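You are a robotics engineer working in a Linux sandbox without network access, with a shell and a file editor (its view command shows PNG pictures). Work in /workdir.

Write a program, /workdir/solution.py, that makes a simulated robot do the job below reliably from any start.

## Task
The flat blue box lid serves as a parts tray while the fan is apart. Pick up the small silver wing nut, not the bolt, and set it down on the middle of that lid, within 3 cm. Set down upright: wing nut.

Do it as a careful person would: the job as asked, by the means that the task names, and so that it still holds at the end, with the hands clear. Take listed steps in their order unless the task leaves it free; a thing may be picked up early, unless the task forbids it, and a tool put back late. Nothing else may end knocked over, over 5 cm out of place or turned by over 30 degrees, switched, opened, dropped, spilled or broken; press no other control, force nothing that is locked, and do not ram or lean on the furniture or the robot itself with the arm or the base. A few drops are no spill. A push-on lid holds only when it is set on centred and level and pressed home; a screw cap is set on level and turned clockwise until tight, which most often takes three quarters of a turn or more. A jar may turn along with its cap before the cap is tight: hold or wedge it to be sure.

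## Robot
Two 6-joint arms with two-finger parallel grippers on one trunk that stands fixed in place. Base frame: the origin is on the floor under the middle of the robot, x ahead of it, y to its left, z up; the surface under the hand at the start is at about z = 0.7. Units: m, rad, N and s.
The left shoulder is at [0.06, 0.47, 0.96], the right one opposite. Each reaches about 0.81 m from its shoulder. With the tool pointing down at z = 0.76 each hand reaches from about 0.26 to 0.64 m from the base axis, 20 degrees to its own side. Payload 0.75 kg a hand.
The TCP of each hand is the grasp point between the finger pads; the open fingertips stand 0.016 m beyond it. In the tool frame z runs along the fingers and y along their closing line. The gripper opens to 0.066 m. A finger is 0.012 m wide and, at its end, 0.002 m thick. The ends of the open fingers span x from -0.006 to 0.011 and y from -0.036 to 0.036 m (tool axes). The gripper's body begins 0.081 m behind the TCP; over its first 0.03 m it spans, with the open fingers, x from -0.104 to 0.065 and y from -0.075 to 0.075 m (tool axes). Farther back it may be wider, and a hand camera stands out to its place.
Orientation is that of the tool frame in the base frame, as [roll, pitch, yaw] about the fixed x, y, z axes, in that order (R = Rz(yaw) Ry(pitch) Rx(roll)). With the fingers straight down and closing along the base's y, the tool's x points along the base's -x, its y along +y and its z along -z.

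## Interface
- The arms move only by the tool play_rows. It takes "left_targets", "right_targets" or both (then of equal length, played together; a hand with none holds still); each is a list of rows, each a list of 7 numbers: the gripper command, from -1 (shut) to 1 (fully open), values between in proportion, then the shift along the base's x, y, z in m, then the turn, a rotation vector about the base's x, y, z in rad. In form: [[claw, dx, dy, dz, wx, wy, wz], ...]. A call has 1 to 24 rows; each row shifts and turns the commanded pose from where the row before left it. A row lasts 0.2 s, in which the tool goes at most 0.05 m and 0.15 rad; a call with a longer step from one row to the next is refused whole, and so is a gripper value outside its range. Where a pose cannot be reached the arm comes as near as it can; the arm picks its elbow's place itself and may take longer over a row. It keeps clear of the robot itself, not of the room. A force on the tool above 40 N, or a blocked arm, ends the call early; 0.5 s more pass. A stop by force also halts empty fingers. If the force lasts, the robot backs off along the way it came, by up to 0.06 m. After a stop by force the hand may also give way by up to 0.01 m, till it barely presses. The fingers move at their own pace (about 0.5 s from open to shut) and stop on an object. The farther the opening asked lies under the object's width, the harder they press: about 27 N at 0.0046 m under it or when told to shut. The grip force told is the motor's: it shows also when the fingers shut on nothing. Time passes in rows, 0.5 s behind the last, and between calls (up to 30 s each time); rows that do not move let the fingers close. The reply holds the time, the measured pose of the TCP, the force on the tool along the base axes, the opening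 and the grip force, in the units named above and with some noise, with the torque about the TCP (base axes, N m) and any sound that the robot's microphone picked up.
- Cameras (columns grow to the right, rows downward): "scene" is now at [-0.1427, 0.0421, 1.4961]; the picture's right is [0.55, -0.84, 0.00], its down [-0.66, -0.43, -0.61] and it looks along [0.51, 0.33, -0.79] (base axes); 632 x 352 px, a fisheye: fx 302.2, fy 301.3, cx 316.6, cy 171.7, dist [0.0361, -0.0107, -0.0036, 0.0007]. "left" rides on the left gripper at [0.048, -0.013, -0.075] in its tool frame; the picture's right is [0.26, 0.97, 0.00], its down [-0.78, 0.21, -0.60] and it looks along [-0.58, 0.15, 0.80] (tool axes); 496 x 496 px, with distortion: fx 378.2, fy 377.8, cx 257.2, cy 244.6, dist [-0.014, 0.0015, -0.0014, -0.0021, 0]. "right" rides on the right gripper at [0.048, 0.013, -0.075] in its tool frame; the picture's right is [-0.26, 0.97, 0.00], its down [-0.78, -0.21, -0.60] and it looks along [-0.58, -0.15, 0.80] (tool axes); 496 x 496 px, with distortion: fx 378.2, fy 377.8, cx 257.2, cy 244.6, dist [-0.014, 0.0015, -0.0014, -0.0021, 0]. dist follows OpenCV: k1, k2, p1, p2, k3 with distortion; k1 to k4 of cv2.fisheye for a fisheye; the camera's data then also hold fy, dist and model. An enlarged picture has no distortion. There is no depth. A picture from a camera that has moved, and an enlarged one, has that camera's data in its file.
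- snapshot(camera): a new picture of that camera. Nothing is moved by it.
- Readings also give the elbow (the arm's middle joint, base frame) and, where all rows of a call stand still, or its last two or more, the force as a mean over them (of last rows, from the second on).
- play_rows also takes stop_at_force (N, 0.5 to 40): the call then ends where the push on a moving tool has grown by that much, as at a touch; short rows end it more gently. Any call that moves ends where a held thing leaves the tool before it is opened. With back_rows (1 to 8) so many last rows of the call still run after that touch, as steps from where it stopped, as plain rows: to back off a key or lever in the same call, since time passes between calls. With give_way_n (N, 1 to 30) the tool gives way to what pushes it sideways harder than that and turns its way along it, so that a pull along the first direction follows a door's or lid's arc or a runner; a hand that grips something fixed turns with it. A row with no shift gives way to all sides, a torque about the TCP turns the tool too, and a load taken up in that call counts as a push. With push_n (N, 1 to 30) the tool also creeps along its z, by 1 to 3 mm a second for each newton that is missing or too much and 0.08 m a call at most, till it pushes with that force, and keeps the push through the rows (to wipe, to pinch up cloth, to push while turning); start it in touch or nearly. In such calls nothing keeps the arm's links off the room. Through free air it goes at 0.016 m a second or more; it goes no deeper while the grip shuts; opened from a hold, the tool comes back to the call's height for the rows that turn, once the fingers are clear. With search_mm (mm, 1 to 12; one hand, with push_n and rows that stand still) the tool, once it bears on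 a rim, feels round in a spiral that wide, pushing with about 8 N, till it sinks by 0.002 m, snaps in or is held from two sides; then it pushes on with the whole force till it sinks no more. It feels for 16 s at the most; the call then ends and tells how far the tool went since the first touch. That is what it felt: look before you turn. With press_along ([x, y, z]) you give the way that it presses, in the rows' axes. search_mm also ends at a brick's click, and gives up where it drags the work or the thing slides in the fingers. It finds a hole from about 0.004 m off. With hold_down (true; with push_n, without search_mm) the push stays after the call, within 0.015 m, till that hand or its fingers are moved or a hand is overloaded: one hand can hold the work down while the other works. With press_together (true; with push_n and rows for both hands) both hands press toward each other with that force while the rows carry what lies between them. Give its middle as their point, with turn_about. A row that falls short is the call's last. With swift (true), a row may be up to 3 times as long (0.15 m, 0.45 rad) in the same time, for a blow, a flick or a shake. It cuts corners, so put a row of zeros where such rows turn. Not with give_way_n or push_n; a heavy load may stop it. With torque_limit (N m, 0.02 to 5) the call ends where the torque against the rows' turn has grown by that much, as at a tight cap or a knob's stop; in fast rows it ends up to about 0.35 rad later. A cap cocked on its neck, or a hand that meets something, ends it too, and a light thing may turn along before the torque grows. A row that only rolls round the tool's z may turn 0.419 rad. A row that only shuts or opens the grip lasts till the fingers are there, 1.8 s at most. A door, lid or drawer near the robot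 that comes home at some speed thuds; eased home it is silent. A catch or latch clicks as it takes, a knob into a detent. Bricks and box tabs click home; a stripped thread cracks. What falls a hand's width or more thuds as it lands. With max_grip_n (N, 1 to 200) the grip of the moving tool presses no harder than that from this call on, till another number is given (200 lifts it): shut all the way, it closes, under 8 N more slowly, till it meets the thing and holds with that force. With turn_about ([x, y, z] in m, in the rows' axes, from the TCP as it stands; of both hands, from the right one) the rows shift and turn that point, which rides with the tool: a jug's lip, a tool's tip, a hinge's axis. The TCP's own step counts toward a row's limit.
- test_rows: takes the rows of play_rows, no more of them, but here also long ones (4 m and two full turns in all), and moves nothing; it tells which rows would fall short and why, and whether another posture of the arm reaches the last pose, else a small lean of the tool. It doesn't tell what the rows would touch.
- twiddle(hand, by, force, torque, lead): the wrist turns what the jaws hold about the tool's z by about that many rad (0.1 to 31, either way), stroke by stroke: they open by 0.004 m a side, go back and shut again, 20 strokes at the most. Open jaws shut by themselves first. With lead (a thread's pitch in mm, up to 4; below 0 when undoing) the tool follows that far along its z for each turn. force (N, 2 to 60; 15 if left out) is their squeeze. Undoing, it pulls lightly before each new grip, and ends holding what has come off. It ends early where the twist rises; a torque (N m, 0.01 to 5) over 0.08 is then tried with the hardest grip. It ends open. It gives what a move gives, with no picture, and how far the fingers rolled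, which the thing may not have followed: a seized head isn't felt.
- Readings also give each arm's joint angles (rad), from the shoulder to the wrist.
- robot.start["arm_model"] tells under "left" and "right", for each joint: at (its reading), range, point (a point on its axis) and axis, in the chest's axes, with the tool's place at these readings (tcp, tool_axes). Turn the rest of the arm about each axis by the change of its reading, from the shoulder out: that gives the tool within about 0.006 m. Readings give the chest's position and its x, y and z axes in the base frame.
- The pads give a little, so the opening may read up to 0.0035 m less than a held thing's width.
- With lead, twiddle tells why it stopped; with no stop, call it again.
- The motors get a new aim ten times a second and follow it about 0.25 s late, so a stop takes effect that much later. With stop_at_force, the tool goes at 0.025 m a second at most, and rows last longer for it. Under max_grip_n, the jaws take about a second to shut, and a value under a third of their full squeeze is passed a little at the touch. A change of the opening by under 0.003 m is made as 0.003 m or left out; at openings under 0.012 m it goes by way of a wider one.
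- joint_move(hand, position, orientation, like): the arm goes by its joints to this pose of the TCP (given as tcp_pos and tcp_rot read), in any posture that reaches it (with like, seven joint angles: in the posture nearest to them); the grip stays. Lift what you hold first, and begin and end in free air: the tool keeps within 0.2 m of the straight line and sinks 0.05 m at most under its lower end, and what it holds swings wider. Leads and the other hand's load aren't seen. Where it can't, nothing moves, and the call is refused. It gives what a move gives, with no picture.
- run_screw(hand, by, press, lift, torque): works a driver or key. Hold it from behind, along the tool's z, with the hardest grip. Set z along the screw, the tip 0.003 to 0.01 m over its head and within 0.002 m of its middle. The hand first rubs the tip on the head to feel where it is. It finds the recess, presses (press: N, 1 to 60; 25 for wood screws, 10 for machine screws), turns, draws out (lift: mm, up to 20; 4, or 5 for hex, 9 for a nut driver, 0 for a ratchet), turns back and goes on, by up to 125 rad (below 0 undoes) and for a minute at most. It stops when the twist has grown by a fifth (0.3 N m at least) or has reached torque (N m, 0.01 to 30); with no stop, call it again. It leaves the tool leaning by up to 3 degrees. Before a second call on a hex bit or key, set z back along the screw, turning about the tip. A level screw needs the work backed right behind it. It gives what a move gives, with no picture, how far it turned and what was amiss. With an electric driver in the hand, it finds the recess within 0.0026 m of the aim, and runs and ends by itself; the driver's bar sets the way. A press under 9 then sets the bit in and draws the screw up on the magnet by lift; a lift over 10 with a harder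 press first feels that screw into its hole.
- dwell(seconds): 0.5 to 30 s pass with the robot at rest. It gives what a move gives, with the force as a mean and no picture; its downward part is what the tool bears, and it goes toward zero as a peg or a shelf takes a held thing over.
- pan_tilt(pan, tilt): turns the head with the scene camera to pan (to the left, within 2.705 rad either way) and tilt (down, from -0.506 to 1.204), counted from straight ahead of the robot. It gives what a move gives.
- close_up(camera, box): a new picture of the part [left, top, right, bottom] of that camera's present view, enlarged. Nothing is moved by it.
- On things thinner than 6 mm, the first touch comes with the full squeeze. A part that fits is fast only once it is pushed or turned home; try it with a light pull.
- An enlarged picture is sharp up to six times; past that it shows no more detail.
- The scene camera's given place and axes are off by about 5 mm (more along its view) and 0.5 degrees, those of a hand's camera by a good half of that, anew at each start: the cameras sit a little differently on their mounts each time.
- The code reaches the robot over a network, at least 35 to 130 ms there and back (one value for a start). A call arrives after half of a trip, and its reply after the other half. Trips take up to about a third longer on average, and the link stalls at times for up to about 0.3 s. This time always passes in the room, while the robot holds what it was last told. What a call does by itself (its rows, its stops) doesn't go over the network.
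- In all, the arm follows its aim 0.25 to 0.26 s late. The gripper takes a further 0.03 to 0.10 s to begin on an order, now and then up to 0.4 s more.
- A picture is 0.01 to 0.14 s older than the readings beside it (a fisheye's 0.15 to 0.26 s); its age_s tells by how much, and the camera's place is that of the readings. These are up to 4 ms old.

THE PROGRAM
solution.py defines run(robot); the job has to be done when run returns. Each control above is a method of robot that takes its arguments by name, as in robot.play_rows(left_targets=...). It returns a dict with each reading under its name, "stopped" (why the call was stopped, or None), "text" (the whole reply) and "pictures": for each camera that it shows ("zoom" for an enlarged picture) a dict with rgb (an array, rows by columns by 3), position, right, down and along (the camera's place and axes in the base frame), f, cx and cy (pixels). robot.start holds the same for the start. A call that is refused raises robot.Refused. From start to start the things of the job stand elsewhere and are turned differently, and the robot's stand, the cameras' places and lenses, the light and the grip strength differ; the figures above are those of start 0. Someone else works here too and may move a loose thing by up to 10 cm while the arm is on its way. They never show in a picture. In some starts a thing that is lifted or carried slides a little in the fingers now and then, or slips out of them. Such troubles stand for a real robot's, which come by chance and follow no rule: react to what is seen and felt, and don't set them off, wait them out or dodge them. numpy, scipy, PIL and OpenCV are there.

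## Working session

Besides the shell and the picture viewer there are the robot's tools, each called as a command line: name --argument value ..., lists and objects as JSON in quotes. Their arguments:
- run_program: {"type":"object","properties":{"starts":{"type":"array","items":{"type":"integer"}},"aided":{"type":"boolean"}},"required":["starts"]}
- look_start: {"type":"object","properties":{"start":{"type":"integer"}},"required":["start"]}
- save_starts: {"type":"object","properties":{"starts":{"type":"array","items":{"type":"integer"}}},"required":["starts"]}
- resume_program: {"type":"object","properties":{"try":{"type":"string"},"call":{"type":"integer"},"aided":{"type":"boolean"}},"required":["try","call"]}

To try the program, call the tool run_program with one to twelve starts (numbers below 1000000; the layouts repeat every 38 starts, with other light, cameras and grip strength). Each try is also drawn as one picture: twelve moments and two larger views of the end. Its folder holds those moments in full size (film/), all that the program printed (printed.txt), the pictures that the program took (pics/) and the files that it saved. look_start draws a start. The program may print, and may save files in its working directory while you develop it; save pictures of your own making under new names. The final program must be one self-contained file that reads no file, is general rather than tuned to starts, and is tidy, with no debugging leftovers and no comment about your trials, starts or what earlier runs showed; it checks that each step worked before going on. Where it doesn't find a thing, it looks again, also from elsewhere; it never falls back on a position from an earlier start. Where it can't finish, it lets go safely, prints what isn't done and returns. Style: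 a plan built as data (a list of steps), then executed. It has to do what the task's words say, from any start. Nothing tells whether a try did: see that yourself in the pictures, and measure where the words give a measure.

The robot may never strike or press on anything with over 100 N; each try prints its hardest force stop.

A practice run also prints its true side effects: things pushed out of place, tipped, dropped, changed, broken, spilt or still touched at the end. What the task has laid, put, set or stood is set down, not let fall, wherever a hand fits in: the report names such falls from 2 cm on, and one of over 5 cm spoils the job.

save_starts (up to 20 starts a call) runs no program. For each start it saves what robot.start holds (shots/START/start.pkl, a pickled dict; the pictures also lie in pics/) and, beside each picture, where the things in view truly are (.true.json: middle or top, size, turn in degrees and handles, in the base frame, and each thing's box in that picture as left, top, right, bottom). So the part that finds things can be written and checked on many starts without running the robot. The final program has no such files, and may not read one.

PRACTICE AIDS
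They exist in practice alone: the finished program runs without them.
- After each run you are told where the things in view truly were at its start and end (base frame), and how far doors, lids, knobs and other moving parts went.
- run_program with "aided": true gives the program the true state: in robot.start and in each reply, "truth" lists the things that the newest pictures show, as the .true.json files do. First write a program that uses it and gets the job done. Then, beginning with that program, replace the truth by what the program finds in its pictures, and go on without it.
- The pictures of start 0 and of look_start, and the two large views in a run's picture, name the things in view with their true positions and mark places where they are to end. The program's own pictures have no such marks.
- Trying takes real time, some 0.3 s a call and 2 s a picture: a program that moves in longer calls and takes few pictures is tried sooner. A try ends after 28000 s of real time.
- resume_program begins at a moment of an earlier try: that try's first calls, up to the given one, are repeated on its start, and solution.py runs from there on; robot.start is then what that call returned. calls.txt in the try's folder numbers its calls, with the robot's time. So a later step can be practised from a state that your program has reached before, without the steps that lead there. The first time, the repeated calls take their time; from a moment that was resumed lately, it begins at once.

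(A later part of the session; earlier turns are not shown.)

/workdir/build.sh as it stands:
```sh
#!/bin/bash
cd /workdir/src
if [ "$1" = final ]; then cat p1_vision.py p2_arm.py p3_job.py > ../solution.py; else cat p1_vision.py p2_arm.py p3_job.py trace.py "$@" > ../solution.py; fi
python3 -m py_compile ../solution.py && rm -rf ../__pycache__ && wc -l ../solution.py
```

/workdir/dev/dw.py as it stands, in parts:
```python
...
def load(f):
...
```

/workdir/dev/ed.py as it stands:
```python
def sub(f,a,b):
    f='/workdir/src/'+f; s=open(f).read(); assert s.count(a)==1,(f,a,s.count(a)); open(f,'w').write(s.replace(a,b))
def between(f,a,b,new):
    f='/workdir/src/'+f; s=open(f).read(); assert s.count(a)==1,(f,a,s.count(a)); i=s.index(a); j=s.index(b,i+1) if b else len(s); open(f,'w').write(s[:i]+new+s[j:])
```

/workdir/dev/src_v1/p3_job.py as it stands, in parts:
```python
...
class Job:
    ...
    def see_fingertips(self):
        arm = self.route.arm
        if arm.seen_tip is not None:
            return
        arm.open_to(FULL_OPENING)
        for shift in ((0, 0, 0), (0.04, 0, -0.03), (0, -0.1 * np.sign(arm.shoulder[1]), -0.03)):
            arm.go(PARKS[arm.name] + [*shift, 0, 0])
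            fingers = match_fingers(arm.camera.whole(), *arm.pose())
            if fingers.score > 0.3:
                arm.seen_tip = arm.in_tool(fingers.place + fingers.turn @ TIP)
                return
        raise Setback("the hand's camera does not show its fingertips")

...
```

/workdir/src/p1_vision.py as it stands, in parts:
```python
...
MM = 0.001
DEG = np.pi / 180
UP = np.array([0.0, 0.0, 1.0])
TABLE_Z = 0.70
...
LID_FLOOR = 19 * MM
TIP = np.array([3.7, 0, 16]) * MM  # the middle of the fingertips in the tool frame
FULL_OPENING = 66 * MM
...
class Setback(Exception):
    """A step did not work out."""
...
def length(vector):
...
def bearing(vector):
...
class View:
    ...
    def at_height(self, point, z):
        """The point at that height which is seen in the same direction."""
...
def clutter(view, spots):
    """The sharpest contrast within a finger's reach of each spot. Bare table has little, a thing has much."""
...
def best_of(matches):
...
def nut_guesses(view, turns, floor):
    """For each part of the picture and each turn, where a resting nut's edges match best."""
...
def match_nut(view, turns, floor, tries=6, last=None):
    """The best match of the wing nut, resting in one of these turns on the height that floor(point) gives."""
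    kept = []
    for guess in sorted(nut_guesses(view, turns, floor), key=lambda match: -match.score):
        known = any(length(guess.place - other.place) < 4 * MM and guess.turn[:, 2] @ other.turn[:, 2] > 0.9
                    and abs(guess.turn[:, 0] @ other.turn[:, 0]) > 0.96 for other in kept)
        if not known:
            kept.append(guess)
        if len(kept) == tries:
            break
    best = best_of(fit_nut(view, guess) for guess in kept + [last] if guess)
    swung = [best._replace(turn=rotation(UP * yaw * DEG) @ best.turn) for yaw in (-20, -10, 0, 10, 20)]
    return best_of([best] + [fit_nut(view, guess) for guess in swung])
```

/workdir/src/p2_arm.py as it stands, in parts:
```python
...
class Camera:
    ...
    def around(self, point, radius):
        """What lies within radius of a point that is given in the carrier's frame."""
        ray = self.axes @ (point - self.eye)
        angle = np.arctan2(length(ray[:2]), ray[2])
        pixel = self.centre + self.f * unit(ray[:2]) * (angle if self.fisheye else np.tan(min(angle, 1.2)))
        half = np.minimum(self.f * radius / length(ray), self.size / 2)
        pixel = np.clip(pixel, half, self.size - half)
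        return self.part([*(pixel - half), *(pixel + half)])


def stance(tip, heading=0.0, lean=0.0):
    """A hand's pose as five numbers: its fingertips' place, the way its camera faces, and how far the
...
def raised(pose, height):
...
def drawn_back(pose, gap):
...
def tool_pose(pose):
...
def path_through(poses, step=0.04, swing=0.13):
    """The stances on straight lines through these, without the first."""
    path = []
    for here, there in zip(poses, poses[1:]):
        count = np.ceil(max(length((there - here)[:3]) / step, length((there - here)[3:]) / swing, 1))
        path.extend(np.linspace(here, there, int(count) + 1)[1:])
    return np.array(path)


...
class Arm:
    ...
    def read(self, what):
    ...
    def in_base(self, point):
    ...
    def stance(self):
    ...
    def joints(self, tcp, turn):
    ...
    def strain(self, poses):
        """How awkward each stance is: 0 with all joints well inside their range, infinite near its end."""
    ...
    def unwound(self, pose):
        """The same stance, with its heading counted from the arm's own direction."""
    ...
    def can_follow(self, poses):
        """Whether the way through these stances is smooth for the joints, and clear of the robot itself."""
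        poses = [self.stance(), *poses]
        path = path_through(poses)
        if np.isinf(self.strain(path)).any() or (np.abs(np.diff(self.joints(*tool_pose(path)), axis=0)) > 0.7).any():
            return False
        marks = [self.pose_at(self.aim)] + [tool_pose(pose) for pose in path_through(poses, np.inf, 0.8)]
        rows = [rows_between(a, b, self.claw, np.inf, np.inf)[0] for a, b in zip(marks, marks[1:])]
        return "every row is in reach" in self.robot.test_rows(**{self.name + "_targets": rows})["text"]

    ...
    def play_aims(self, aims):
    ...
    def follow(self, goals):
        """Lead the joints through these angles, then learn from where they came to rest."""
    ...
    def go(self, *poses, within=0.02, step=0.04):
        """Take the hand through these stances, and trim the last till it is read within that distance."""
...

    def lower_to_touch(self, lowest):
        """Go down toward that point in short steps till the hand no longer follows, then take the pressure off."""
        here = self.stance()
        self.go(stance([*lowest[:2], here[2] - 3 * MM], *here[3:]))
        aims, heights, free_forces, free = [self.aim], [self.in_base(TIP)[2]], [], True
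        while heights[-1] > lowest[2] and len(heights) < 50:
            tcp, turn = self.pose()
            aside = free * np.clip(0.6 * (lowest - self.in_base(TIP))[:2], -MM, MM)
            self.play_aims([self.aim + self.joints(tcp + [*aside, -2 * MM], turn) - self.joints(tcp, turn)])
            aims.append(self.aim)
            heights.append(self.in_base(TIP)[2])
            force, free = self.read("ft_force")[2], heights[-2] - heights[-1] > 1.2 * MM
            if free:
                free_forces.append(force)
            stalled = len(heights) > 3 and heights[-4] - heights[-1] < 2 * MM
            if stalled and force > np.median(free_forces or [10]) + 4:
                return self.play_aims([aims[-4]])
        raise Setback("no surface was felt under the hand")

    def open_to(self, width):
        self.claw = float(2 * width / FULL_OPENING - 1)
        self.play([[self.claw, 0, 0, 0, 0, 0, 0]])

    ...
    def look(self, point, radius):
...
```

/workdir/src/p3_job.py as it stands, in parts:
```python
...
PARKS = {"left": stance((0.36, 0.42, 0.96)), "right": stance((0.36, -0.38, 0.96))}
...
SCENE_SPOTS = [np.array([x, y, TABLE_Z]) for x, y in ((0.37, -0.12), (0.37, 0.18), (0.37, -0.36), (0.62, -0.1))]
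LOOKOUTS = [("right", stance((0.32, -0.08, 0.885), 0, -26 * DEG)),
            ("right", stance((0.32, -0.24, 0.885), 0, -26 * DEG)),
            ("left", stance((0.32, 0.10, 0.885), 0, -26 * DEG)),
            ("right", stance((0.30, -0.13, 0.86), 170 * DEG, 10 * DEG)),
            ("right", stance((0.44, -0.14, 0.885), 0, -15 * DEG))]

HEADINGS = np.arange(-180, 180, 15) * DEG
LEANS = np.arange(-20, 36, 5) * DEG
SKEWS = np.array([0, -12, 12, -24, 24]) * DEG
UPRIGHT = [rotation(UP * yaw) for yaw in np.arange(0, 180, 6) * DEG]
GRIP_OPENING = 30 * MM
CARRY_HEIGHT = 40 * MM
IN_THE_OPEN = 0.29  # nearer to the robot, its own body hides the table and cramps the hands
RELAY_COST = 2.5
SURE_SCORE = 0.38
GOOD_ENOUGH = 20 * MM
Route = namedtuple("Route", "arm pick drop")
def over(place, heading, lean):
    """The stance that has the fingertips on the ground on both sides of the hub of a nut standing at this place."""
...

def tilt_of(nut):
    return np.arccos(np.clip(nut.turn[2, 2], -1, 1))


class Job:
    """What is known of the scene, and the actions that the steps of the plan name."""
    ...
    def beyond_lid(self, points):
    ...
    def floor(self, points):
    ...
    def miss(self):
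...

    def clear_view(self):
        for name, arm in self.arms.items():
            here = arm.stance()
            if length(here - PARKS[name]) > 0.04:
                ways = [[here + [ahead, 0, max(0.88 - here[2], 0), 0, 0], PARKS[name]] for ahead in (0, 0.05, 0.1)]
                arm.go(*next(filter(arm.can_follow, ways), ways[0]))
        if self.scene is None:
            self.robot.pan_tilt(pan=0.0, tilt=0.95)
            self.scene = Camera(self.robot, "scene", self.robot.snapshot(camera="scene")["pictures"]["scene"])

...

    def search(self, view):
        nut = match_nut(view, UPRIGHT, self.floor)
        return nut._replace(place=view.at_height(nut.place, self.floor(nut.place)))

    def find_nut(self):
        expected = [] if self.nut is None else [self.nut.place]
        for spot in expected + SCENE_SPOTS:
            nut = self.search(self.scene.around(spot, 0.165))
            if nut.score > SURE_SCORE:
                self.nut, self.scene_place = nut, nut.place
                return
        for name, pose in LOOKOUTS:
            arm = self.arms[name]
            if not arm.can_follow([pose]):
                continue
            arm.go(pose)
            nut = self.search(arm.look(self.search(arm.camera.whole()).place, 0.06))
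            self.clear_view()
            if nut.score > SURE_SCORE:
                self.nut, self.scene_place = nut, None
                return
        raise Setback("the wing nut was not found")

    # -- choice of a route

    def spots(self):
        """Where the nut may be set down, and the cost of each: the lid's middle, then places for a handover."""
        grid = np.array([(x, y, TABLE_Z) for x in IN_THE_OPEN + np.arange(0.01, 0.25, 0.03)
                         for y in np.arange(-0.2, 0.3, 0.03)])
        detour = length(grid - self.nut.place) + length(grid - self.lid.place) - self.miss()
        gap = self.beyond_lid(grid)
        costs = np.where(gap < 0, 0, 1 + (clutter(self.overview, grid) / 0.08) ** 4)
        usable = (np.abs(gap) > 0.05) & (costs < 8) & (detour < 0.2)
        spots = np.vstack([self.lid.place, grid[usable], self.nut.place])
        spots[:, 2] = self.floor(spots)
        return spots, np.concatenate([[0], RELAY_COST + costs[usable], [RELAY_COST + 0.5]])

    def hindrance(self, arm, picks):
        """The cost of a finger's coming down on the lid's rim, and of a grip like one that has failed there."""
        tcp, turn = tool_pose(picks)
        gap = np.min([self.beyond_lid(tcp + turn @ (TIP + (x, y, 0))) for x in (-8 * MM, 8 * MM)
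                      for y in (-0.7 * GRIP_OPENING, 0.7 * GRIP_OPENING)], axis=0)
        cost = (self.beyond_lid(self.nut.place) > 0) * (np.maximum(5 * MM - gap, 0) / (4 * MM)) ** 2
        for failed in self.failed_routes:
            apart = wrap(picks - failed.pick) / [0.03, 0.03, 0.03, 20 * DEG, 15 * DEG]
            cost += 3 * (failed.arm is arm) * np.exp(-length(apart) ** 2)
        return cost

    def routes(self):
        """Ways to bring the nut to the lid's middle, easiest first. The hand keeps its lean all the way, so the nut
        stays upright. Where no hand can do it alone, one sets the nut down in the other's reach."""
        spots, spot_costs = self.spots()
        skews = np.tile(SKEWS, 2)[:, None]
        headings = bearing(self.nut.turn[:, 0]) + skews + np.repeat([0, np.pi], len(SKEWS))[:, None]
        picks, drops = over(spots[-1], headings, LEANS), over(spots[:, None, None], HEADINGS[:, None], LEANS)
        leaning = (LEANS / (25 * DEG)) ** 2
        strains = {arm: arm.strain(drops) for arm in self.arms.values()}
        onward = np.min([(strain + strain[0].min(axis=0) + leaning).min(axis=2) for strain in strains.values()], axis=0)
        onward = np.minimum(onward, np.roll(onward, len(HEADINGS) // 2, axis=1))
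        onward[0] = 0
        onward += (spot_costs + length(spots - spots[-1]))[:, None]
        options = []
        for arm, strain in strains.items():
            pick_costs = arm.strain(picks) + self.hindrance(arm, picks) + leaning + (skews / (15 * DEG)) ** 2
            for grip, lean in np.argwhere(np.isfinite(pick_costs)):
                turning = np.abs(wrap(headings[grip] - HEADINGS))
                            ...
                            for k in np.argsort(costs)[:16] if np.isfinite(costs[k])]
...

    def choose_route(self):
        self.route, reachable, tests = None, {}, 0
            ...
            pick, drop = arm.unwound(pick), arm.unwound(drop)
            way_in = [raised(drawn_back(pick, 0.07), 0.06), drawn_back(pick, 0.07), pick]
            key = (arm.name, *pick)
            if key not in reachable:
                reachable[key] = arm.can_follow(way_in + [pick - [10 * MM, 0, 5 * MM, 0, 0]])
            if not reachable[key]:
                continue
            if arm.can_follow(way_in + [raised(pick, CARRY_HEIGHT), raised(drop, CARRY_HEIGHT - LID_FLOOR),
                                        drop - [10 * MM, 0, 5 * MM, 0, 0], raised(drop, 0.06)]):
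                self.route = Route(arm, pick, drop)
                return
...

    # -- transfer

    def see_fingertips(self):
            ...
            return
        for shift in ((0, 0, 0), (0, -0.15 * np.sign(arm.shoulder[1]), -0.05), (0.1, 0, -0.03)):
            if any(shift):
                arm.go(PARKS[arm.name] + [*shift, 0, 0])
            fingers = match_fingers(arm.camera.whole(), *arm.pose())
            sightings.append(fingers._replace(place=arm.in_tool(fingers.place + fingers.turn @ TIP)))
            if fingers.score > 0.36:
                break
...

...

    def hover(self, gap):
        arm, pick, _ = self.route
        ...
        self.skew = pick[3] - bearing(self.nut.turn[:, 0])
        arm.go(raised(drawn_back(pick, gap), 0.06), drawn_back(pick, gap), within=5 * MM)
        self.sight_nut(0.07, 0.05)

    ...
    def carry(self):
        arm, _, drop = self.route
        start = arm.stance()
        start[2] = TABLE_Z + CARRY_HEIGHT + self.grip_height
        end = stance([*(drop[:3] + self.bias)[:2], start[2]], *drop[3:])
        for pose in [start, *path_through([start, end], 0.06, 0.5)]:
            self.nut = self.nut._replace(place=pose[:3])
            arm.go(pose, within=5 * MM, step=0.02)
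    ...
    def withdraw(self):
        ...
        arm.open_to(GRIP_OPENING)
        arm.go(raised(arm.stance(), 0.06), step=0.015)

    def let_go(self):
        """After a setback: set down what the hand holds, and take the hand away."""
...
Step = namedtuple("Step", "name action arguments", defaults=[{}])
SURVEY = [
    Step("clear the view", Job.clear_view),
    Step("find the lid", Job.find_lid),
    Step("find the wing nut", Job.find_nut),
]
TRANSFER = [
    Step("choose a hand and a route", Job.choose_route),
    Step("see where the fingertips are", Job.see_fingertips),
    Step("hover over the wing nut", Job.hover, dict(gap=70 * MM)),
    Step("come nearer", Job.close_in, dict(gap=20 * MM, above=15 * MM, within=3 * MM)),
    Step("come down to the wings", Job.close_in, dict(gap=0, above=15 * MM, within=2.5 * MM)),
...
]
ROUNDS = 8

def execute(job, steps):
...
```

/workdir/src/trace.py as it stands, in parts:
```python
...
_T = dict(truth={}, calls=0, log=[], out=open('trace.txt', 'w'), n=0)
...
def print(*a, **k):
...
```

```bash
cd /workdir/dev; cat > e3.py <<'E'
from ed import *
between('p1_vision.py','    kept = []\n','    best = best_of(fit_nut','''    kept = []
    for guess in sorted(nut_guesses(view, turns, floor), key=lambda match: -match.score):
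        there = [other.turn for other in kept if length(guess.place - other.place) < 15 * MM]
        alike = any(guess.turn[:, 2] @ turn[:, 2] > 0.9 and abs(guess.turn[:, 0] @ turn[:, 0]) > 0.96 for turn in there)
        if len(there) < 3 and not alike:
            kept.append(guess)
        if len(kept) == tries:
            break
''')
sub('p1_vision.py','tries=6','tries=12')
between('p2_arm.py','    def lower_to_touch','    def open_to','''    def lower_to_touch(self, lowest):
        """Go down toward that point in short steps till the hand no longer follows, then take the pressure off."""
        posture, heights, leads, free_forces = self.stance()[3:], [self.in_base(TIP)[2]], [], []
        while heights[-1] > lowest[2] and len(heights) < 50:
            self.follow([self.joints(*tool_pose(stance([*lowest[:2], heights[-1] - 2 * MM], *posture)))])
            leads.append((self.aim, self.sag))
            heights.append(self.in_base(TIP)[2])
            force = self.read("ft_force")[2]
            if heights[-2] - heights[-1] > 1.2 * MM:
                free_forces.append(force)
            stalled = len(leads) > 3 and heights[-4] - heights[-1] < 2 * MM
            if stalled and force > np.median(free_forces or [10]) + 4:
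                aim, self.sag = leads[-4]
                return self.play_aims([aim])
        raise Setback("no surface was felt under the hand")

''')
J='p3_job.py'
between(J,'LOOKOUTS =','HEADINGS =','''LOOKOUTS = [("right", (0.21, -0.11)), ("right", (0.21, -0.22)), ("right", (0.21, -0.33)), ("left", (0.21, 0.0)),
            ("left", (0.21, 0.11)), ("left", (0.33, 0.2)), ("left", (0.33, 0.05)), ("right", (0.33, -0.1)),
            ("right", (0.33, -0.22))]

''')
sub(J,'LEANS = np.arange(-20, 36, 5) * DEG','''LEANS = np.arange(-30, 46, 5) * DEG
LEAN_COSTS = np.interp(LEANS / DEG, (-30, -20, -10, 0, 10, 20, 35, 45), (7, 0.7, 0.15, 0, 0.15, 0.6, 2, 8))''')
sub(J,'CARRY_HEIGHT = 40 * MM\n','HOVER_GAP = 70 * MM\nCARRY_HEIGHT = 40 * MM\n')
sub(J,'IN_THE_OPEN = 0.29 ','IN_THE_OPEN = 0.30 ')
sub(J,'def tilt_of(nut):','''def in_the_open(pose):
    return np.maximum(pose, [IN_THE_OPEN, *pose[1:]])


def way_in(pick):
    hover = drawn_back(pick, HOVER_GAP)
    return [in_the_open(raised(hover, 0.06)), hover]


def way_out(pose, height):
    """Up by that height, and out from under the robot's front."""
    above = pose + [np.clip(0.22 - pose[0], 0, 0.025), 0, height, 0, 0]
    return [above, in_the_open(above)]


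def tilt_of(nut):''')
between(J,'    def clear_view','        if self.scene is None','''    def park(self, arm):
        here = arm.stance()
        if length(here - PARKS[arm.name]) > 0.04:
            above = raised(in_the_open(here), max(0.86 - here[2], 0))
            ways = [[above + [ahead, 0, 0, 0, 0], PARKS[arm.name]] for ahead in (0, 0.05, 0.1)]
            arm.go(*next(filter(arm.can_follow, ways), ways[0]))

    def clear_view(self):
        for arm in self.arms.values():
            self.park(arm)
''')
between(J,'    def find_nut','    # -- choice','''    def views(self):
        """Pictures of where the nut may be: from the head, then from a hand that looks under the robot's front."""
        expected = [] if self.nut is None else [self.nut.place]
        for spot in expected + SCENE_SPOTS:
            yield self.scene.around(spot, 0.165)
        for name, spot in LOOKOUTS:
            arm, spot = self.arms[name], np.append(spot, TABLE_Z)
            self.park(next(other for other in self.arms.values() if other is not arm))
            pose = arm.unwound(stance(spot + (0.09, 0, 0.16), np.pi, 20 * DEG))
            if arm.can_follow([pose]):
                arm.claw = 1.0
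                arm.go(pose)
                yield arm.look(spot, 0.1)

    def find_nut(self):
        for view in self.views():
            nut = match_nut(view, UPRIGHT, self.floor)
            if nut.score > SURE_SCORE:
                self.nut = nut._replace(place=view.at_height(nut.place, self.floor(nut.place)))
                self.scene_place = self.nut.place if length(view.eye - self.overview.eye) < 0.05 else None
                return
        raise Setback("the wing nut was not found")

''')
between(J,'    def search(self','    def views','')
between(J,'    def spots','    def hindrance','''    def spots(self):
        """Where the nut may be set down, and the cost of each: the lid's middle, then places for a handover."""
        grid = np.array([(x, y, TABLE_Z) for x in IN_THE_OPEN + np.arange(0, 0.25, 0.03)
                         for y in np.arange(-0.2, 0.3, 0.03)])
        detour = length(grid - self.nut.place) + length(grid - self.lid.place) - self.miss()
        gap = self.beyond_lid(grid)
        costs = RELAY_COST + np.where(gap < 0, 0, 1 + (clutter(self.overview, grid) / 0.08) ** 4)
        usable = (np.abs(gap) > 0.05) & (costs < 10) & (detour < 0.25)
        spots = np.vstack([self.lid.place, grid[usable]])
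        spots[:, 2] = self.floor(spots)
        return spots, np.append(0, costs[usable]) + length(spots - self.nut.place)

''')
sub(J,'over(spots[-1], headings, LEANS)','over(self.nut.place, headings, LEANS)')
sub(J,'        leaning = (LEANS / (25 * DEG)) ** 2\n','')
sub(J,'''        onward = np.min([(strain + strain[0].min(axis=0) + leaning).min(axis=2) for strain in strains.values()], axis=0)
''','''        onward = np.min([strain + strain[0].min(axis=0) + LEAN_COSTS for strain in strains.values()], axis=(0, 3))
''')
sub(J,'onward += (spot_costs + length(spots - spots[-1]))[:, None]','onward += spot_costs[:, None]')
sub(J,'picks) + leaning +','picks) + LEAN_COSTS +')
between(J,'            way_in = [raised','                self.route = Route','''            key = (arm.name, *pick)
            if key not in reachable:
                reachable[key] = arm.can_follow([*way_in(pick), pick - MARGIN, *way_out(pick, CARRY_HEIGHT)])
            if not reachable[key]:
                continue
            if arm.can_follow([*way_in(pick), *way_out(pick, CARRY_HEIGHT), raised(drop, CARRY_HEIGHT - LID_FLOOR),
                               drop - MARGIN, *way_out(drop, 0.06)]):
''')
sub(J,'RELAY_COST = 2.5\n','MARGIN = np.array([8, 0, 5, 0, 0]) * MM\nRELAY_COST = 2.5\n')
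sub(J,'''        for shift in ((0, 0, 0), (0, -0.15 * np.sign(arm.shoulder[1]), -0.05), (0.1, 0, -0.03)):
            if any(shift):
                arm.go(PARKS[arm.name] + [*shift, 0, 0])
''','''        arm.claw = 1.0
        for shift in ((0, 0, -0.02), (0, -0.15 * np.sign(arm.shoulder[1]), -0.05), (0.1, 0, -0.03)):
            arm.go(PARKS[arm.name] + [*shift, 0, 0])
''')
sub(J,'fingers.score > 0.36','fingers.score > 0.33')
sub(J,'''    def hover(self, gap):''','''    def hover(self):''')
sub(J,'arm.go(raised(drawn_back(pick, gap), 0.06), drawn_back(pick, gap), within=5 * MM)','arm.go(*way_in(pick), within=5 * MM)')
sub(J,'Job.hover, dict(gap=70 * MM))','Job.hover)')
between(J,'        start = arm.stance()\n','            self.nut = self.nut._replace(place=pose','''        height = TABLE_Z + CARRY_HEIGHT + self.grip_height
        above, outside = way_out(arm.stance(), height - arm.stance()[2])
        end = stance([*(drop[:3] + self.bias)[:2], height], *drop[3:])
        for pose in [above, *path_through([above, outside, end], 0.06, 0.5)]:
''')
sub(J,'arm.go(raised(arm.stance(), 0.06), step=0.015)\n\n    def let_go','arm.go(*way_out(arm.stance(), 0.06), step=0.015)\n\n    def let_go')
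sub(J,'''    Step("find the wing nut", Job.find_nut),
''','''    Step("find the wing nut", Job.find_nut),
    Step("take the hands clear", Job.clear_view),
''')
sub('p2_arm.py','''        count = np.ceil(max(length((there - here)[:3]) / step, length((there - here)[3:]) / swing, 1))
''','''        count = np.ceil(max(length((there - here)[:3]) / step, length((there - here)[3:]) / swing, any(there != here)))
''')
E
python3 e3.py; cd ..; ./build.sh; grep -n "def play_aims" -A22 src/p2_arm.py | head -30
```

```text
967 ../solution.py
158:    def play_aims(self, aims):
159-        marks = [self.pose_at(aim) for aim in [self.aim, *aims]]
160-        self.play([row for a, b in zip(marks, marks[1:]) for row in rows_between(a, b, self.claw)])
161-        self.aim = aims[-1]
162-
163-    def follow(self, goals):
164-        """Lead the joints through these angles, then learn from where they came to rest."""
165-        start = here = self.joints(*self.pose())
166-        aims, way = [self.aim], np.zeros(6)
167-        for goal in goals:
168-            moves = np.abs(goal - here) > self.LEAST_MOVE
169-            back = moves & (np.sign(goal - here) != way)
170-            way = np.where(moves, np.sign(goal - here), way)
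171-            if back[:3].any():
172-                aims.append(np.where(back, here + self.sag + way * self.STICKING, aims[-1]))
173-            aims.append(np.where(moves, goal + self.sag + way * self.STICKING, aims[-1]))
174-            here = np.where(moves, goal, here)
175-        self.play_aims(aims[1:])
176-        end = self.joints(*self.pose())
177-        lag = self.aim - end
178-        self.sag = np.where((np.abs(end - start) > 0.004) & (way != 0), lag - way * self.STICKING,
179-                            np.clip(self.sag, lag - self.STICKING, lag + self.STICKING))
180-
```

```bash
cd /workdir/dev; cat > e4.py <<'E'
from ed import *
sub('p2_arm.py',', any(there != here)))','))')
sub('p2_arm.py','path_through(poses, np.inf, 0.8)','path_through(poses, 1.0, 0.8)')
sub('p3_job.py','''        arm.claw = 1.0
        for shift in''','''        arm.open_to(FULL_OPENING)
        for shift in''')
E
python3 e4.py; cd ..; cat > src/t_under.py <<'E'

_run0=_run
def _run(robot):
    """dev: first put the nut under the plate, then run the program."""
    job=Job(robot); execute(job,SURVEY); arm=job.arms['right']
    k=int(round(job.lid.place[1]*1e4))%3
    x,h,l=[(0.172,180,45),(0.19,0,-30),(0.182,180,35)][k]
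    best=None
    for hh in (0,np.pi):
        pick=arm.unwound(over(job.nut.place,bearing(job.nut.turn[:,0])+hh,l*DEG)); drop=arm.unwound(over(np.array([x,-0.15,.7]),h*DEG,l*DEG))
        if arm.can_follow([*way_in(pick),pick,*way_out(pick,.04),in_the_open(raised(drop,.04)),*way_out(drop,.04)[::-1],drop]): best=Route(arm,pick,drop)
    if best is None: print('no setup'); return
    job.route=best; drop=best.drop
    if not execute(job,TRANSFER[1:7]): return job.let_go()
    dz=job.grip_height-(drop[2]-.7)
    arm.go(*way_out(arm.stance(),.04),*way_out(raised(drop,dz),.04)[::-1],raised(drop,dz+.012),within=3*MM)
    arm.lower_to_touch(drop[:3]-.02*UP); job.withdraw(); job.clear_view()
    print('SETUP',x,h,l,_T['truth']['wing nut']['centre'],_T['truth']['wing nut']['yaw'],_T['truth']['wing nut']['tilt'])
    robot.start={**robot.start,**{k:v for k,v in arm.reply.items() if k!='pictures'}}
    j2=Job.__new__(Job); j2.__dict__.update(job.__dict__); j2.nut=None
    globals()['Job']=lambda r: j2
    _run0(robot)
E
./build.sh t_under.py
```

```text
989 ../solution.py
```

run_program --starts '[44,45,46,47,48,49,50,51]' --aided true

```text
start 44: the program ran to its end; ended at 6 s after 8 calls; force stops 0; side effects: none; picture: runs/017_start44/film.png
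truly, at the start (base frame, m): box lid middle [0.427, 0.057, 0.712], turned -164.0 degrees; bolt middle [0.5, -0.22, 0.709], turned -90.0 degrees; paint brush middle [0.61, -0.33, 0.708], turned 5.0 degrees; sponge middle [0.73, -0.165, 0.716]
truly, at the end (base frame, m): wing nut middle [0.283, -0.175, 0.71], turned 37.0 degrees; box lid middle [0.427, 0.057, 0.712], turned -164.0 degrees; bolt middle [0.5, -0.22, 0.709], turned -90.0 degrees; paint brush middle [0.61, -0.33, 0.708], turned 5.0 degrees; fourth rim clip of the small front guard middle [0.697, -0.523, 0.779], turned to 70.0 degrees (shut 0.0, open 70.0)
truly, parts that move: fourth rim clip of the small front guard turns from 0 (shut) to 70 (open) degrees: 70 at the start, 70 to 70 on the way, 70 at the end
no setup

start 45: the program ran to its end; ended at 6 s after 8 calls; force stops 0; side effects: none; picture: runs/017_start45/film.png
truly, at the start (base frame, m): box lid middle [0.353, 0.161, 0.712], turned 167.0 degrees; bolt middle [0.45, -0.12, 0.709], turned -90.0 degrees; paint brush middle [0.56, -0.23, 0.708], turned 5.0 degrees; sponge middle [0.68, -0.065, 0.716]
truly, at the end (base frame, m): wing nut middle [0.337, -0.093, 0.71], turned -111.0 degrees; box lid middle [0.353, 0.161, 0.712], turned 167.0 degrees; fourth rim clip of the small front guard middle [0.647, -0.423, 0.779], turned to 70.0 degrees (shut 0.0, open 70.0); paint brush middle [0.56, -0.23, 0.708], turned 5.0 degrees; bolt middle [0.45, -0.12, 0.709], turned -90.0 degrees; black sling bag middle [0.531, -0.696, 0.722]
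truly, parts that move: fourth rim clip of the small front guard turns from 0 (shut) to 70 (open) degrees: 70 at the start, 70 to 70 on the way, 70 at the end
no setup

start 46: the program ran to its end; ended at 222 s after 203 calls; force stops 0; side effects: none; picture: runs/017_start46/film.png
truly, at the start (base frame, m): wing nut middle [0.37, -0.169, 0.71], turned 80.0 degrees; box lid middle [0.357, 0.14, 0.712], turned -114.0 degrees; bolt middle [0.45, -0.17, 0.709], turned -90.0 degrees; paint brush middle [0.56, -0.28, 0.708], turned 5.0 degrees; washing up bowl middle [0.79, 0.14, 0.775], turned -90.0 degrees; sponge middle [0.68, -0.115, 0.716]
truly, at the end (base frame, m): wing nut middle [0.359, 0.132, 0.729], turned 60.0 degrees; box lid middle [0.357, 0.14, 0.712], turned -114.0 degrees; paint brush middle [0.56, -0.28, 0.708], turned 5.0 degrees; bolt middle [0.45, -0.17, 0.709], turned -90.0 degrees; fourth rim clip of the small front guard middle [0.647, -0.473, 0.779], turned to 70.0 degrees (shut 0.0, open 70.0)
truly, parts that move: fourth rim clip of the small front guard turns from 0 (shut) to 70 (open) degrees: 70 at the start, 70 to 70 on the way, 70 at the end
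SETUP 0.19 0 -30 [0.193, -0.146, 0.71] 180.0 0
Could not come nearer: the right arm was stopped: out of reach.
Could not come down to the wings: the right arm was stopped: out of reach.
Done: the wing nut stands 8 mm from the middle of the lid.

start 47: the program ran to its end; ended at 6 s after 8 calls; force stops 0; side effects: none; picture: runs/017_start47/film.png
truly, at the start (base frame, m): box lid middle [0.489, 0.213, 0.712], turned -6.0 degrees; bolt middle [0.55, -0.17, 0.709], turned -90.0 degrees; paint brush middle [0.66, -0.28, 0.708], turned 5.0 degrees; sponge middle [0.78, -0.115, 0.716]
truly, at the end (base frame, m): wing nut middle [0.342, -0.12, 0.71], turned 27.0 degrees; box lid middle [0.489, 0.213, 0.712], turned -6.0 degrees; bolt middle [0.55, -0.17, 0.709], turned -90.0 degrees; paint brush middle [0.66, -0.28, 0.708], turned 5.0 degrees; fourth rim clip of the small front guard middle [0.747, -0.473, 0.779], turned to 70.0 degrees (shut 0.0, open 70.0)
truly, parts that move: fourth rim clip of the small front guard turns from 0 (shut) to 70 (open) degrees: 70 at the start, 70 to 70 on the way, 70 at the end
no setup

start 48: the program ran to its end; ended at 18 s after 21 calls; force stops 0; side effects: wing nut was dragged, not carried; picture: runs/017_start48/film.png
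truly, at the start (base frame, m): box lid middle [0.374, 0.169, 0.712], turned 21.0 degrees; bolt middle [0.45, -0.12, 0.709], turned -90.0 degrees; paint brush middle [0.56, -0.23, 0.708], turned 5.0 degrees; sponge middle [0.68, -0.065, 0.716]
truly, at the end (base frame, m): box lid middle [0.374, 0.169, 0.712], turned 21.0 degrees; bolt middle [0.45, -0.12, 0.709], turned -90.0 degrees; paint brush middle [0.56, -0.23, 0.708], turned 5.0 degrees; sponge middle [0.68, -0.065, 0.716]
truly, parts that move: fourth rim clip of the small front guard turns from 0 (shut) to 70 (open) degrees: 70 at the start, 70 to 70 on the way, 70 at the end
Could not hover over the wing nut: the wing nut is not where it was.

start 49: the program ran to its end; ended at 19 s after 18 calls; force stops 0; side effects: wing nut was dragged, not carried; picture: runs/017_start49/film.png
truly, at the start (base frame, m): box lid middle [0.404, 0.119, 0.712], turned -144.0 degrees; bolt middle [0.5, -0.17, 0.709], turned -90.0 degrees; paint brush middle [0.61, -0.28, 0.708], turned 5.0 degrees; washing up bowl middle [0.84, 0.14, 0.775], turned -90.0 degrees; sponge middle [0.73, -0.115, 0.716]
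truly, at the end (base frame, m): wing nut middle [0.447, -0.14, 0.71], turned 92.0 degrees; box lid middle [0.404, 0.119, 0.712], turned -144.0 degrees; bolt middle [0.5, -0.17, 0.709], turned -90.0 degrees; paint brush middle [0.61, -0.28, 0.708], turned 5.0 degrees; sponge middle [0.73, -0.115, 0.716]
truly, parts that move: fourth rim clip of the small front guard turns from 0 (shut) to 70 (open) degrees: 70 at the start, 70 to 70 on the way, 70 at the end
Could not hover over the wing nut: the wing nut is not where it was.

start 50: the program ran to its end; ended at 6 s after 8 calls; force stops 0; side effects: none; picture: runs/017_start50/film.png
truly, at the start (base frame, m): wing nut middle [0.356, -0.107, 0.71], turned 17.0 degrees; box lid middle [0.368, 0.141, 0.712], turned -14.0 degrees; bolt middle [0.45, -0.17, 0.709], turned -90.0 degrees; paint brush middle [0.56, -0.28, 0.708], turned 5.0 degrees; sponge middle [0.68, -0.115, 0.716]; washing up bowl middle [0.79, 0.14, 0.775], turned -90.0 degrees
truly, at the end (base frame, m): wing nut middle [0.356, -0.107, 0.71], turned 17.0 degrees; box lid middle [0.368, 0.141, 0.712], turned -14.0 degrees; paint brush middle [0.56, -0.28, 0.708], turned 5.0 degrees; bolt middle [0.45, -0.17, 0.709], turned -90.0 degrees; fourth rim clip of the small front guard middle [0.647, -0.473, 0.779], turned to 70.0 degrees (shut 0.0, open 70.0)
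truly, parts that move: fourth rim clip of the small front guard turns from 0 (shut) to 70 (open) degrees: 70 at the start, 70 to 70 on the way, 70 at the end
no setup

start 51: the program ran to its end; ended at 6 s after 8 calls; force stops 0; side effects: none; picture: runs/017_start51/film.png
truly, at the start (base frame, m): wing nut middle [0.459, -0.104, 0.71], turned -34.0 degrees; box lid middle [0.441, 0.14, 0.712], turned 8.0 degrees; bolt middle [0.5, -0.12, 0.709], turned -90.0 degrees; paint brush middle [0.61, -0.23, 0.708], turned 5.0 degrees; sponge middle [0.73, -0.065, 0.716]
truly, at the end (base frame, m): wing nut middle [0.459, -0.104, 0.71], turned -34.0 degrees; box lid middle [0.441, 0.14, 0.712], turned 8.0 degrees; fourth rim clip of the small front guard middle [0.697, -0.423, 0.779], turned to 70.0 degrees (shut 0.0, open 70.0); paint brush middle [0.61, -0.23, 0.708], turned 5.0 degrees; bolt middle [0.5, -0.12, 0.709], turned -90.0 degrees
truly, parts that move: fourth rim clip of the small front guard turns from 0 (shut) to 70 (open) degrees: 70 at the start, 70 to 70 on the way, 70 at the end
no setup
```

```bash
cd /workdir; awk '/SETUP/{c=1} c' runs/017_start46/trace.txt | sed '/== grip/q' | grep -v "true\|PRINT r" | cut -c1-210 | sed 's/  */ /g; s/px.mm/p/; s/ t [0-9.]* *$//; s/right hand would fall short//; s/the arm would meet the robot.s//' | awk '/test/{n++; if(n>2) next} !/test/{n=0} {print}' | head -90
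```

```text
PRINT SETUP 0.19 0 -30 [0.193, -0.146, 0.71] 180.0 0
== clear the view #49
== find the lid #49
 #50 lid 0.57 [352.9 137.6 0. ] [0.357, 0.14, 0.712]
== find the wing nut #50
 #51 nut 0.25 [ 457.9 -295.3 0.5] yaw 37 tilt 0.5 p 1.7 cpu 1.2 ([0.193, -0.146, 0.71], 180.0, 0)
 #52 nut 0.21 [262.9 177.5 19.7] yaw 133 tilt 0.3 p 2.0 cpu 1.2 ([0.193, -0.146, 0.71], 180.0, 0)
 #53 nut 0.28 [ 457.6 -295.3 1.2] yaw 1 tilt 1.3 p 1.7 cpu 1.2 ([0.193, -0.146, 0.71], 180.0, 0)
 #54 nut 0.23 [ 740.9 -149.1 -0.6] yaw 10 tilt 0.3 p 1.7 cpu 1.2 ([0.193, -0.146, 0.71], 180.0, 0)
 #55 test every row is in reach
 #56 r n24 tip [ 312.4 -168.4 177. ] w 65.9 F [-9. -8.8 -1.1]
 #57 r n5 tip [ 299.3 -114.4 154.2] w 65.9 F [-10.4 -12.9 -0.6]
 #58 nut 0.42 [ 205.9 -149.6 -6.1] yaw 179 tilt 2.4 p 2.6 cpu 1.1 ([0.193, -0.146, 0.71], 180.0, 0)
== take the hands clear #58
 #59 test every row is in reach
 #60 r n24 tip [ 349.9 -335.9 249.7] w 65.9 F [ 0.9 1.7 -7.9]
 #61 r n5 tip [ 360.1 -379.3 261.5] w 65.9 F [-11.1 -3.2 -3.3]
== choose a hand and a route #61
 #62 test : row 6 (row 6:  body; short by 0.04 m and 0.0 rad; another posture of the arm reaches the la
 #63 test : row 3, 4, 5 (row 3:  body; short by 0.048 m and 0.0 rad; another posture of the arm reaches
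 route right (0.210 -0.149 h179 l10) -> (0.300 0.010 h135 l10) 
== see where the fingertips are #70
== hover over the wing nut #70
 #71 r n24 tip [ 304.3 -178.4 144.9] w 29.6 F [ -8.7 -10. 0. ]
 #72 r n8 tip [ 219.1 -155.6 70.9] w 29.6 F [2.6 1. 5.8]
 #73 r n2 tip [ 221.5 -147.6 70.7] w 29.6 F [ -6.3 -11.4 3.3]
 #74 nut 0.45 [ 204.5 -143.6 1.1] yaw 179 tilt 2.5 p 3.5 cpu 0.3 ([0.193, -0.146, 0.71], 180.0, 0)
== come nearer #74
 #75 r n4 tip [ 198.5 -145.6 38.9] w 29.6 F [3.1 2.2 5.4] t 87.9 ["right hand out of reach, approached as far as the arm can: row 4 (row 4:  body; short by 0.004 m and 0.0 
!! Setback('the right arm was stopped: out of reach')
PRINT Could not come nearer: the right arm was stopped: out of reach.
 #76 r n1 tip [ 198.6 -146.1 38.1] w 29.6 F [1.2 1.2 5.8]
 #77 r n13 tip [ 297.8 -150.8 87.9] w 29.6 F [ -9.9 -10.1 1.9]
== clear the view #77
 #78 test every row is in reach
 #79 r n24 tip [ 344.9 -325.2 234.7] w 29.6 F [ 2.6 3. -8. ]
 #80 r n6 tip [ 359. -380.7 257.9] w 29.6 F [ 1.1 2.1 -8.4]
== find the lid #80
 #81 lid 0.57 [352.9 137.8 -0. ] [0.357, 0.14, 0.712]
== find the wing nut #81
 #82 nut 0.16 [232.8 -36.6 -0.9] yaw 46 tilt 2.9 p 1.7 cpu 1.4 ([0.193, -0.146, 0.71], 180.0, 0)
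 #83 nut 0.26 [ 458.3 -295.5 0.4] yaw 161 tilt 1.4 p 1.7 cpu 1.4 ([0.193, -0.146, 0.71], 180.0, 0)
 #84 nut 0.22 [263.4 177.8 18.9] yaw 29 tilt 1.0 p 2.0 cpu 1.4 ([0.193, -0.146, 0.71], 180.0, 0)
 #85 nut 0.27 [ 458.1 -295.2 0.9] yaw 161 tilt 2.1 p 1.7 cpu 1.4 ([0.193, -0.146, 0.71], 180.0, 0)
 #86 nut 0.23 [ 741.3 -149.2 -1. ] yaw 10 tilt 0.1 p 1.7 cpu 1.4 ([0.193, -0.146, 0.71], 180.0, 0)
 #87 test every row is in reach
 #88 r n24 tip [ 309.8 -155.1 172.4] w 65.9 F [-9.5 -9.5 -1.1]
 #89 r n4 tip [ 300.3 -111.6 155.5] w 65.9 F [-10.1 -12.2 -1.4]
 #90 nut 0.51 [ 205.9 -149.6 -5.2] yaw 180 tilt 3.8 p 2.6 cpu 1.0 ([0.193, -0.146, 0.71], 180.0, 0)
== take the hands clear #90
 #91 test every row is in reach
 #92 r n24 tip [ 348.2 -325.4 242.9] w 65.9 F [ 1.3 1.1 -8.3]
 #93 r n6 tip [ 361. -379.9 260.2] w 65.9 F [-10.5 -2.5 -4.2]
== choose a hand and a route #93
 #94 test : row 3, 4, 5 (row 3:  body; short by 0.056 m and 0.0 rad; another posture of the arm reaches
 #95 test : row 2, 3, 4, 5 (row 2:  body; short by 0.004 m and 0.0 rad; another posture of the arm reac
 route right (0.208 -0.149 h-0 l-20) -> (0.299 0.011 h-45 l-20) 
== see where the fingertips are #107
== hover over the wing nut #107
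 #108 r n13 tip [ 233.1 -147.9 71.7] w 29.6 F [2.3 2.1 6.2]
 #109 nut 0.51 [ 187.3 -152.3 2.2] yaw -179 tilt 3.0 p 3.7 cpu 0.3 ([0.193, -0.146, 0.71], 180.0, 0)
== come nearer #109
 #110 r n5 tip [ 200.2 -151.1 31.4] w 29.6 F [2. 1.7 5.1]
 #111 nut 0.64 [ 185.7 -150.3 4.9] yaw -180 tilt 1.5 p 6.1 cpu 0.2 ([0.193, -0.146, 0.71], 180.0, 0)
== come down to the wings #111
 #112 r n3 tip [ 199.8 -151.7 30.9] w 29.6 F [2. 1.8 5.1] t 130.5 ["right hand out of reach, approached as far as the arm can: row 2 (row 2:  body; short by 0.01 m and 0.0
!! Setback('the right arm was stopped: out of reach')
PRINT Could not come down to the wings: the right arm was stopped: out of reach.
 #113 r n1 tip [ 199.6 -151.8 30.6] w 29.6 F [1.4 1.6 4.4]
 #114 r n13 tip [ 294.9 -155. 82. ] w 29.6 F [-10.5 -11.2 3.2]
== clear the view #114
 #115 test every row is in reach
 #116 r n11 tip [ 359.9 -378.8 261.3] w 29.6 F [12.1 4.6 0.3]
== find the lid #116
 #117 lid 0.57 [352.8 137.6 0. ] [0.357, 0.14, 0.712]
== find the wing nut #117
 #118 nut 0.15 [232.3 -36.5 -0.4] yaw 52 tilt 1.5 p 1.7 cpu 1.3 ([0.193, -0.146, 0.71], 180.0, 0)
 #119 nut 0.27 [ 458.5 -295.3 0.3] yaw 161 tilt 1.7 p 1.7 cpu 1.1 ([0.193, -0.146, 0.71], 180.0, 0)
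 #120 nut 0.20 [263.3 177.7 18.9] yaw 100 tilt 1.1 p 2.0 cpu 1.1 ([0.193, -0.146, 0.71], 180.0, 0)
 #121 nut 0.28 [ 458. -295.5 0.6] yaw 2 tilt 1.1 p 1.7 cpu 1.1 ([0.193, -0.146, 0.71], 180.0, 0)
 #122 nut 0.23 [ 740.3 -149.1 -0.1] yaw 11 tilt 0.9 p 1.7 cpu 1.2 ([0.193, -0.146, 0.71], 180.0, 0)
 #123 test every row is in reach
 #124 r n24 tip [ 311.4 -152.7 174.8] w 65.9 F [-10. -9.6 0.2]
 #125 r n4 tip [ 302.1 -111.9 156.5] w 65.9 F [-10.2 -11.8 -0.7]
 #126 nut 0.43 [ 207.1 -149. -3.5] yaw -1 tilt 2.4 p 2.6 cpu 0.7 ([0.193, -0.146, 0.71], 180.0, 0)
== take the hands clear #126
 #127 test every row is in reach
 #128 r n24 tip [ 349.7 -336.4 248.7] w 65.9 F [ 1.9 1.7 -9. ]
 #129 r n5 tip [ 360. -380.1 262.3] w 65.9 F [-11.7 -2.2 -3.9]
== choose a hand and a route #129
```

```bash
cd /workdir/dev; cat > e5.py <<'E'
from ed import *
sub('p2_arm.py','half = np.minimum(self.f * radius / length(ray), self.size / 2)','half = np.clip(self.f * radius / length(ray), self.size.max() / 12, self.size / 2)')
J='p3_job.py'
sub(J,'''        """Pictures of where the nut may be: from''','''        """Looks at where the nut may be: from''')
sub(J,'yield self.scene.around(spot, 0.165)','yield self.scene.around, spot, 0.165')
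sub(J,'yield arm.look(spot, 0.1)','yield arm.look, spot, 0.1')
between(J,'    def find_nut','    # -- choice','''    def find_nut(self):
        for look, spot, radius in self.views():
            nut = match_nut(look(spot, radius), UPRIGHT, self.floor)
            if nut.score < LIKELY_SCORE:
                continue
            view = look(nut.place + 10 * MM * UP, 0.055)
            nut = match_nut(view, UPRIGHT, self.floor, 4, nut)
            if nut.score > SURE_SCORE:
                self.nut = nut._replace(place=view.at_height(nut.place, self.floor(nut.place)))
                self.scene_place = self.nut.place if look == self.scene.around else None
                return
        raise Setback("the wing nut was not found")

''')
sub(J,'SURE_SCORE = 0.38','LIKELY_SCORE, SURE_SCORE = 0.28, 0.38')
sub(J,'MARGIN = np.array([8, 0, 5, 0, 0]) * MM\n','')
between(J,'    def choose_route','    # -- transfer','''    def first_clear(self, routes, margin):
        """The first route that keeps the arm that far from the robot's own body."""
        nearer, reachable, tests = np.array([margin, 0, 5 * MM, 0, 0]), {}, 0
        for arm, pick, drop in routes:
            pick, drop = arm.unwound(pick), arm.unwound(drop)
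            fetch, key = [*way_in(pick), pick - nearer, *way_out(pick, CARRY_HEIGHT)], (arm, *pick)
            if key not in reachable:
                reachable[key] = arm.can_follow(fetch)
            if reachable[key] and tests < 200:
                tests += 1
                if arm.can_follow([*fetch, raised(drop, CARRY_HEIGHT - LID_FLOOR), drop - nearer, raised(drop, 0.06)]):
                    return Route(arm, pick, drop)
        return None

    def choose_route(self):
        routes = self.routes()
        self.route = self.first_clear(routes, 14 * MM) or self.first_clear(routes, 0)
        if self.route is None:
            raise Setback("no hand can bring the wing nut to the lid")

''')
sub(J,'ROUNDS = 8','ROUNDS = 10')
E
python3 e5.py; cd ..; ./build.sh
cat > dev/fin.py <<'E'
"""true outcome per run from the logged truth"""
import sys,glob,pickle,numpy as np
for d in sorted(sum([glob.glob('/workdir/runs/%s_*'%a) for a in sys.argv[1:]],[])):
    log=pickle.load(open(d+'/log.pkl','rb')); T={}
    for l in log:
        for t in l[2].get('truth') or []: T[t['name']]=t
    n,l=T.get('wing nut'),T.get('box lid')
    if n and l: print(d.split('/')[-1],'%.0f'%(1e3*np.hypot(*np.subtract(n['centre'],l['centre'])[:2])),'t',n['tilt'],end=' | ')
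E
```

```text
972 ../solution.py
```

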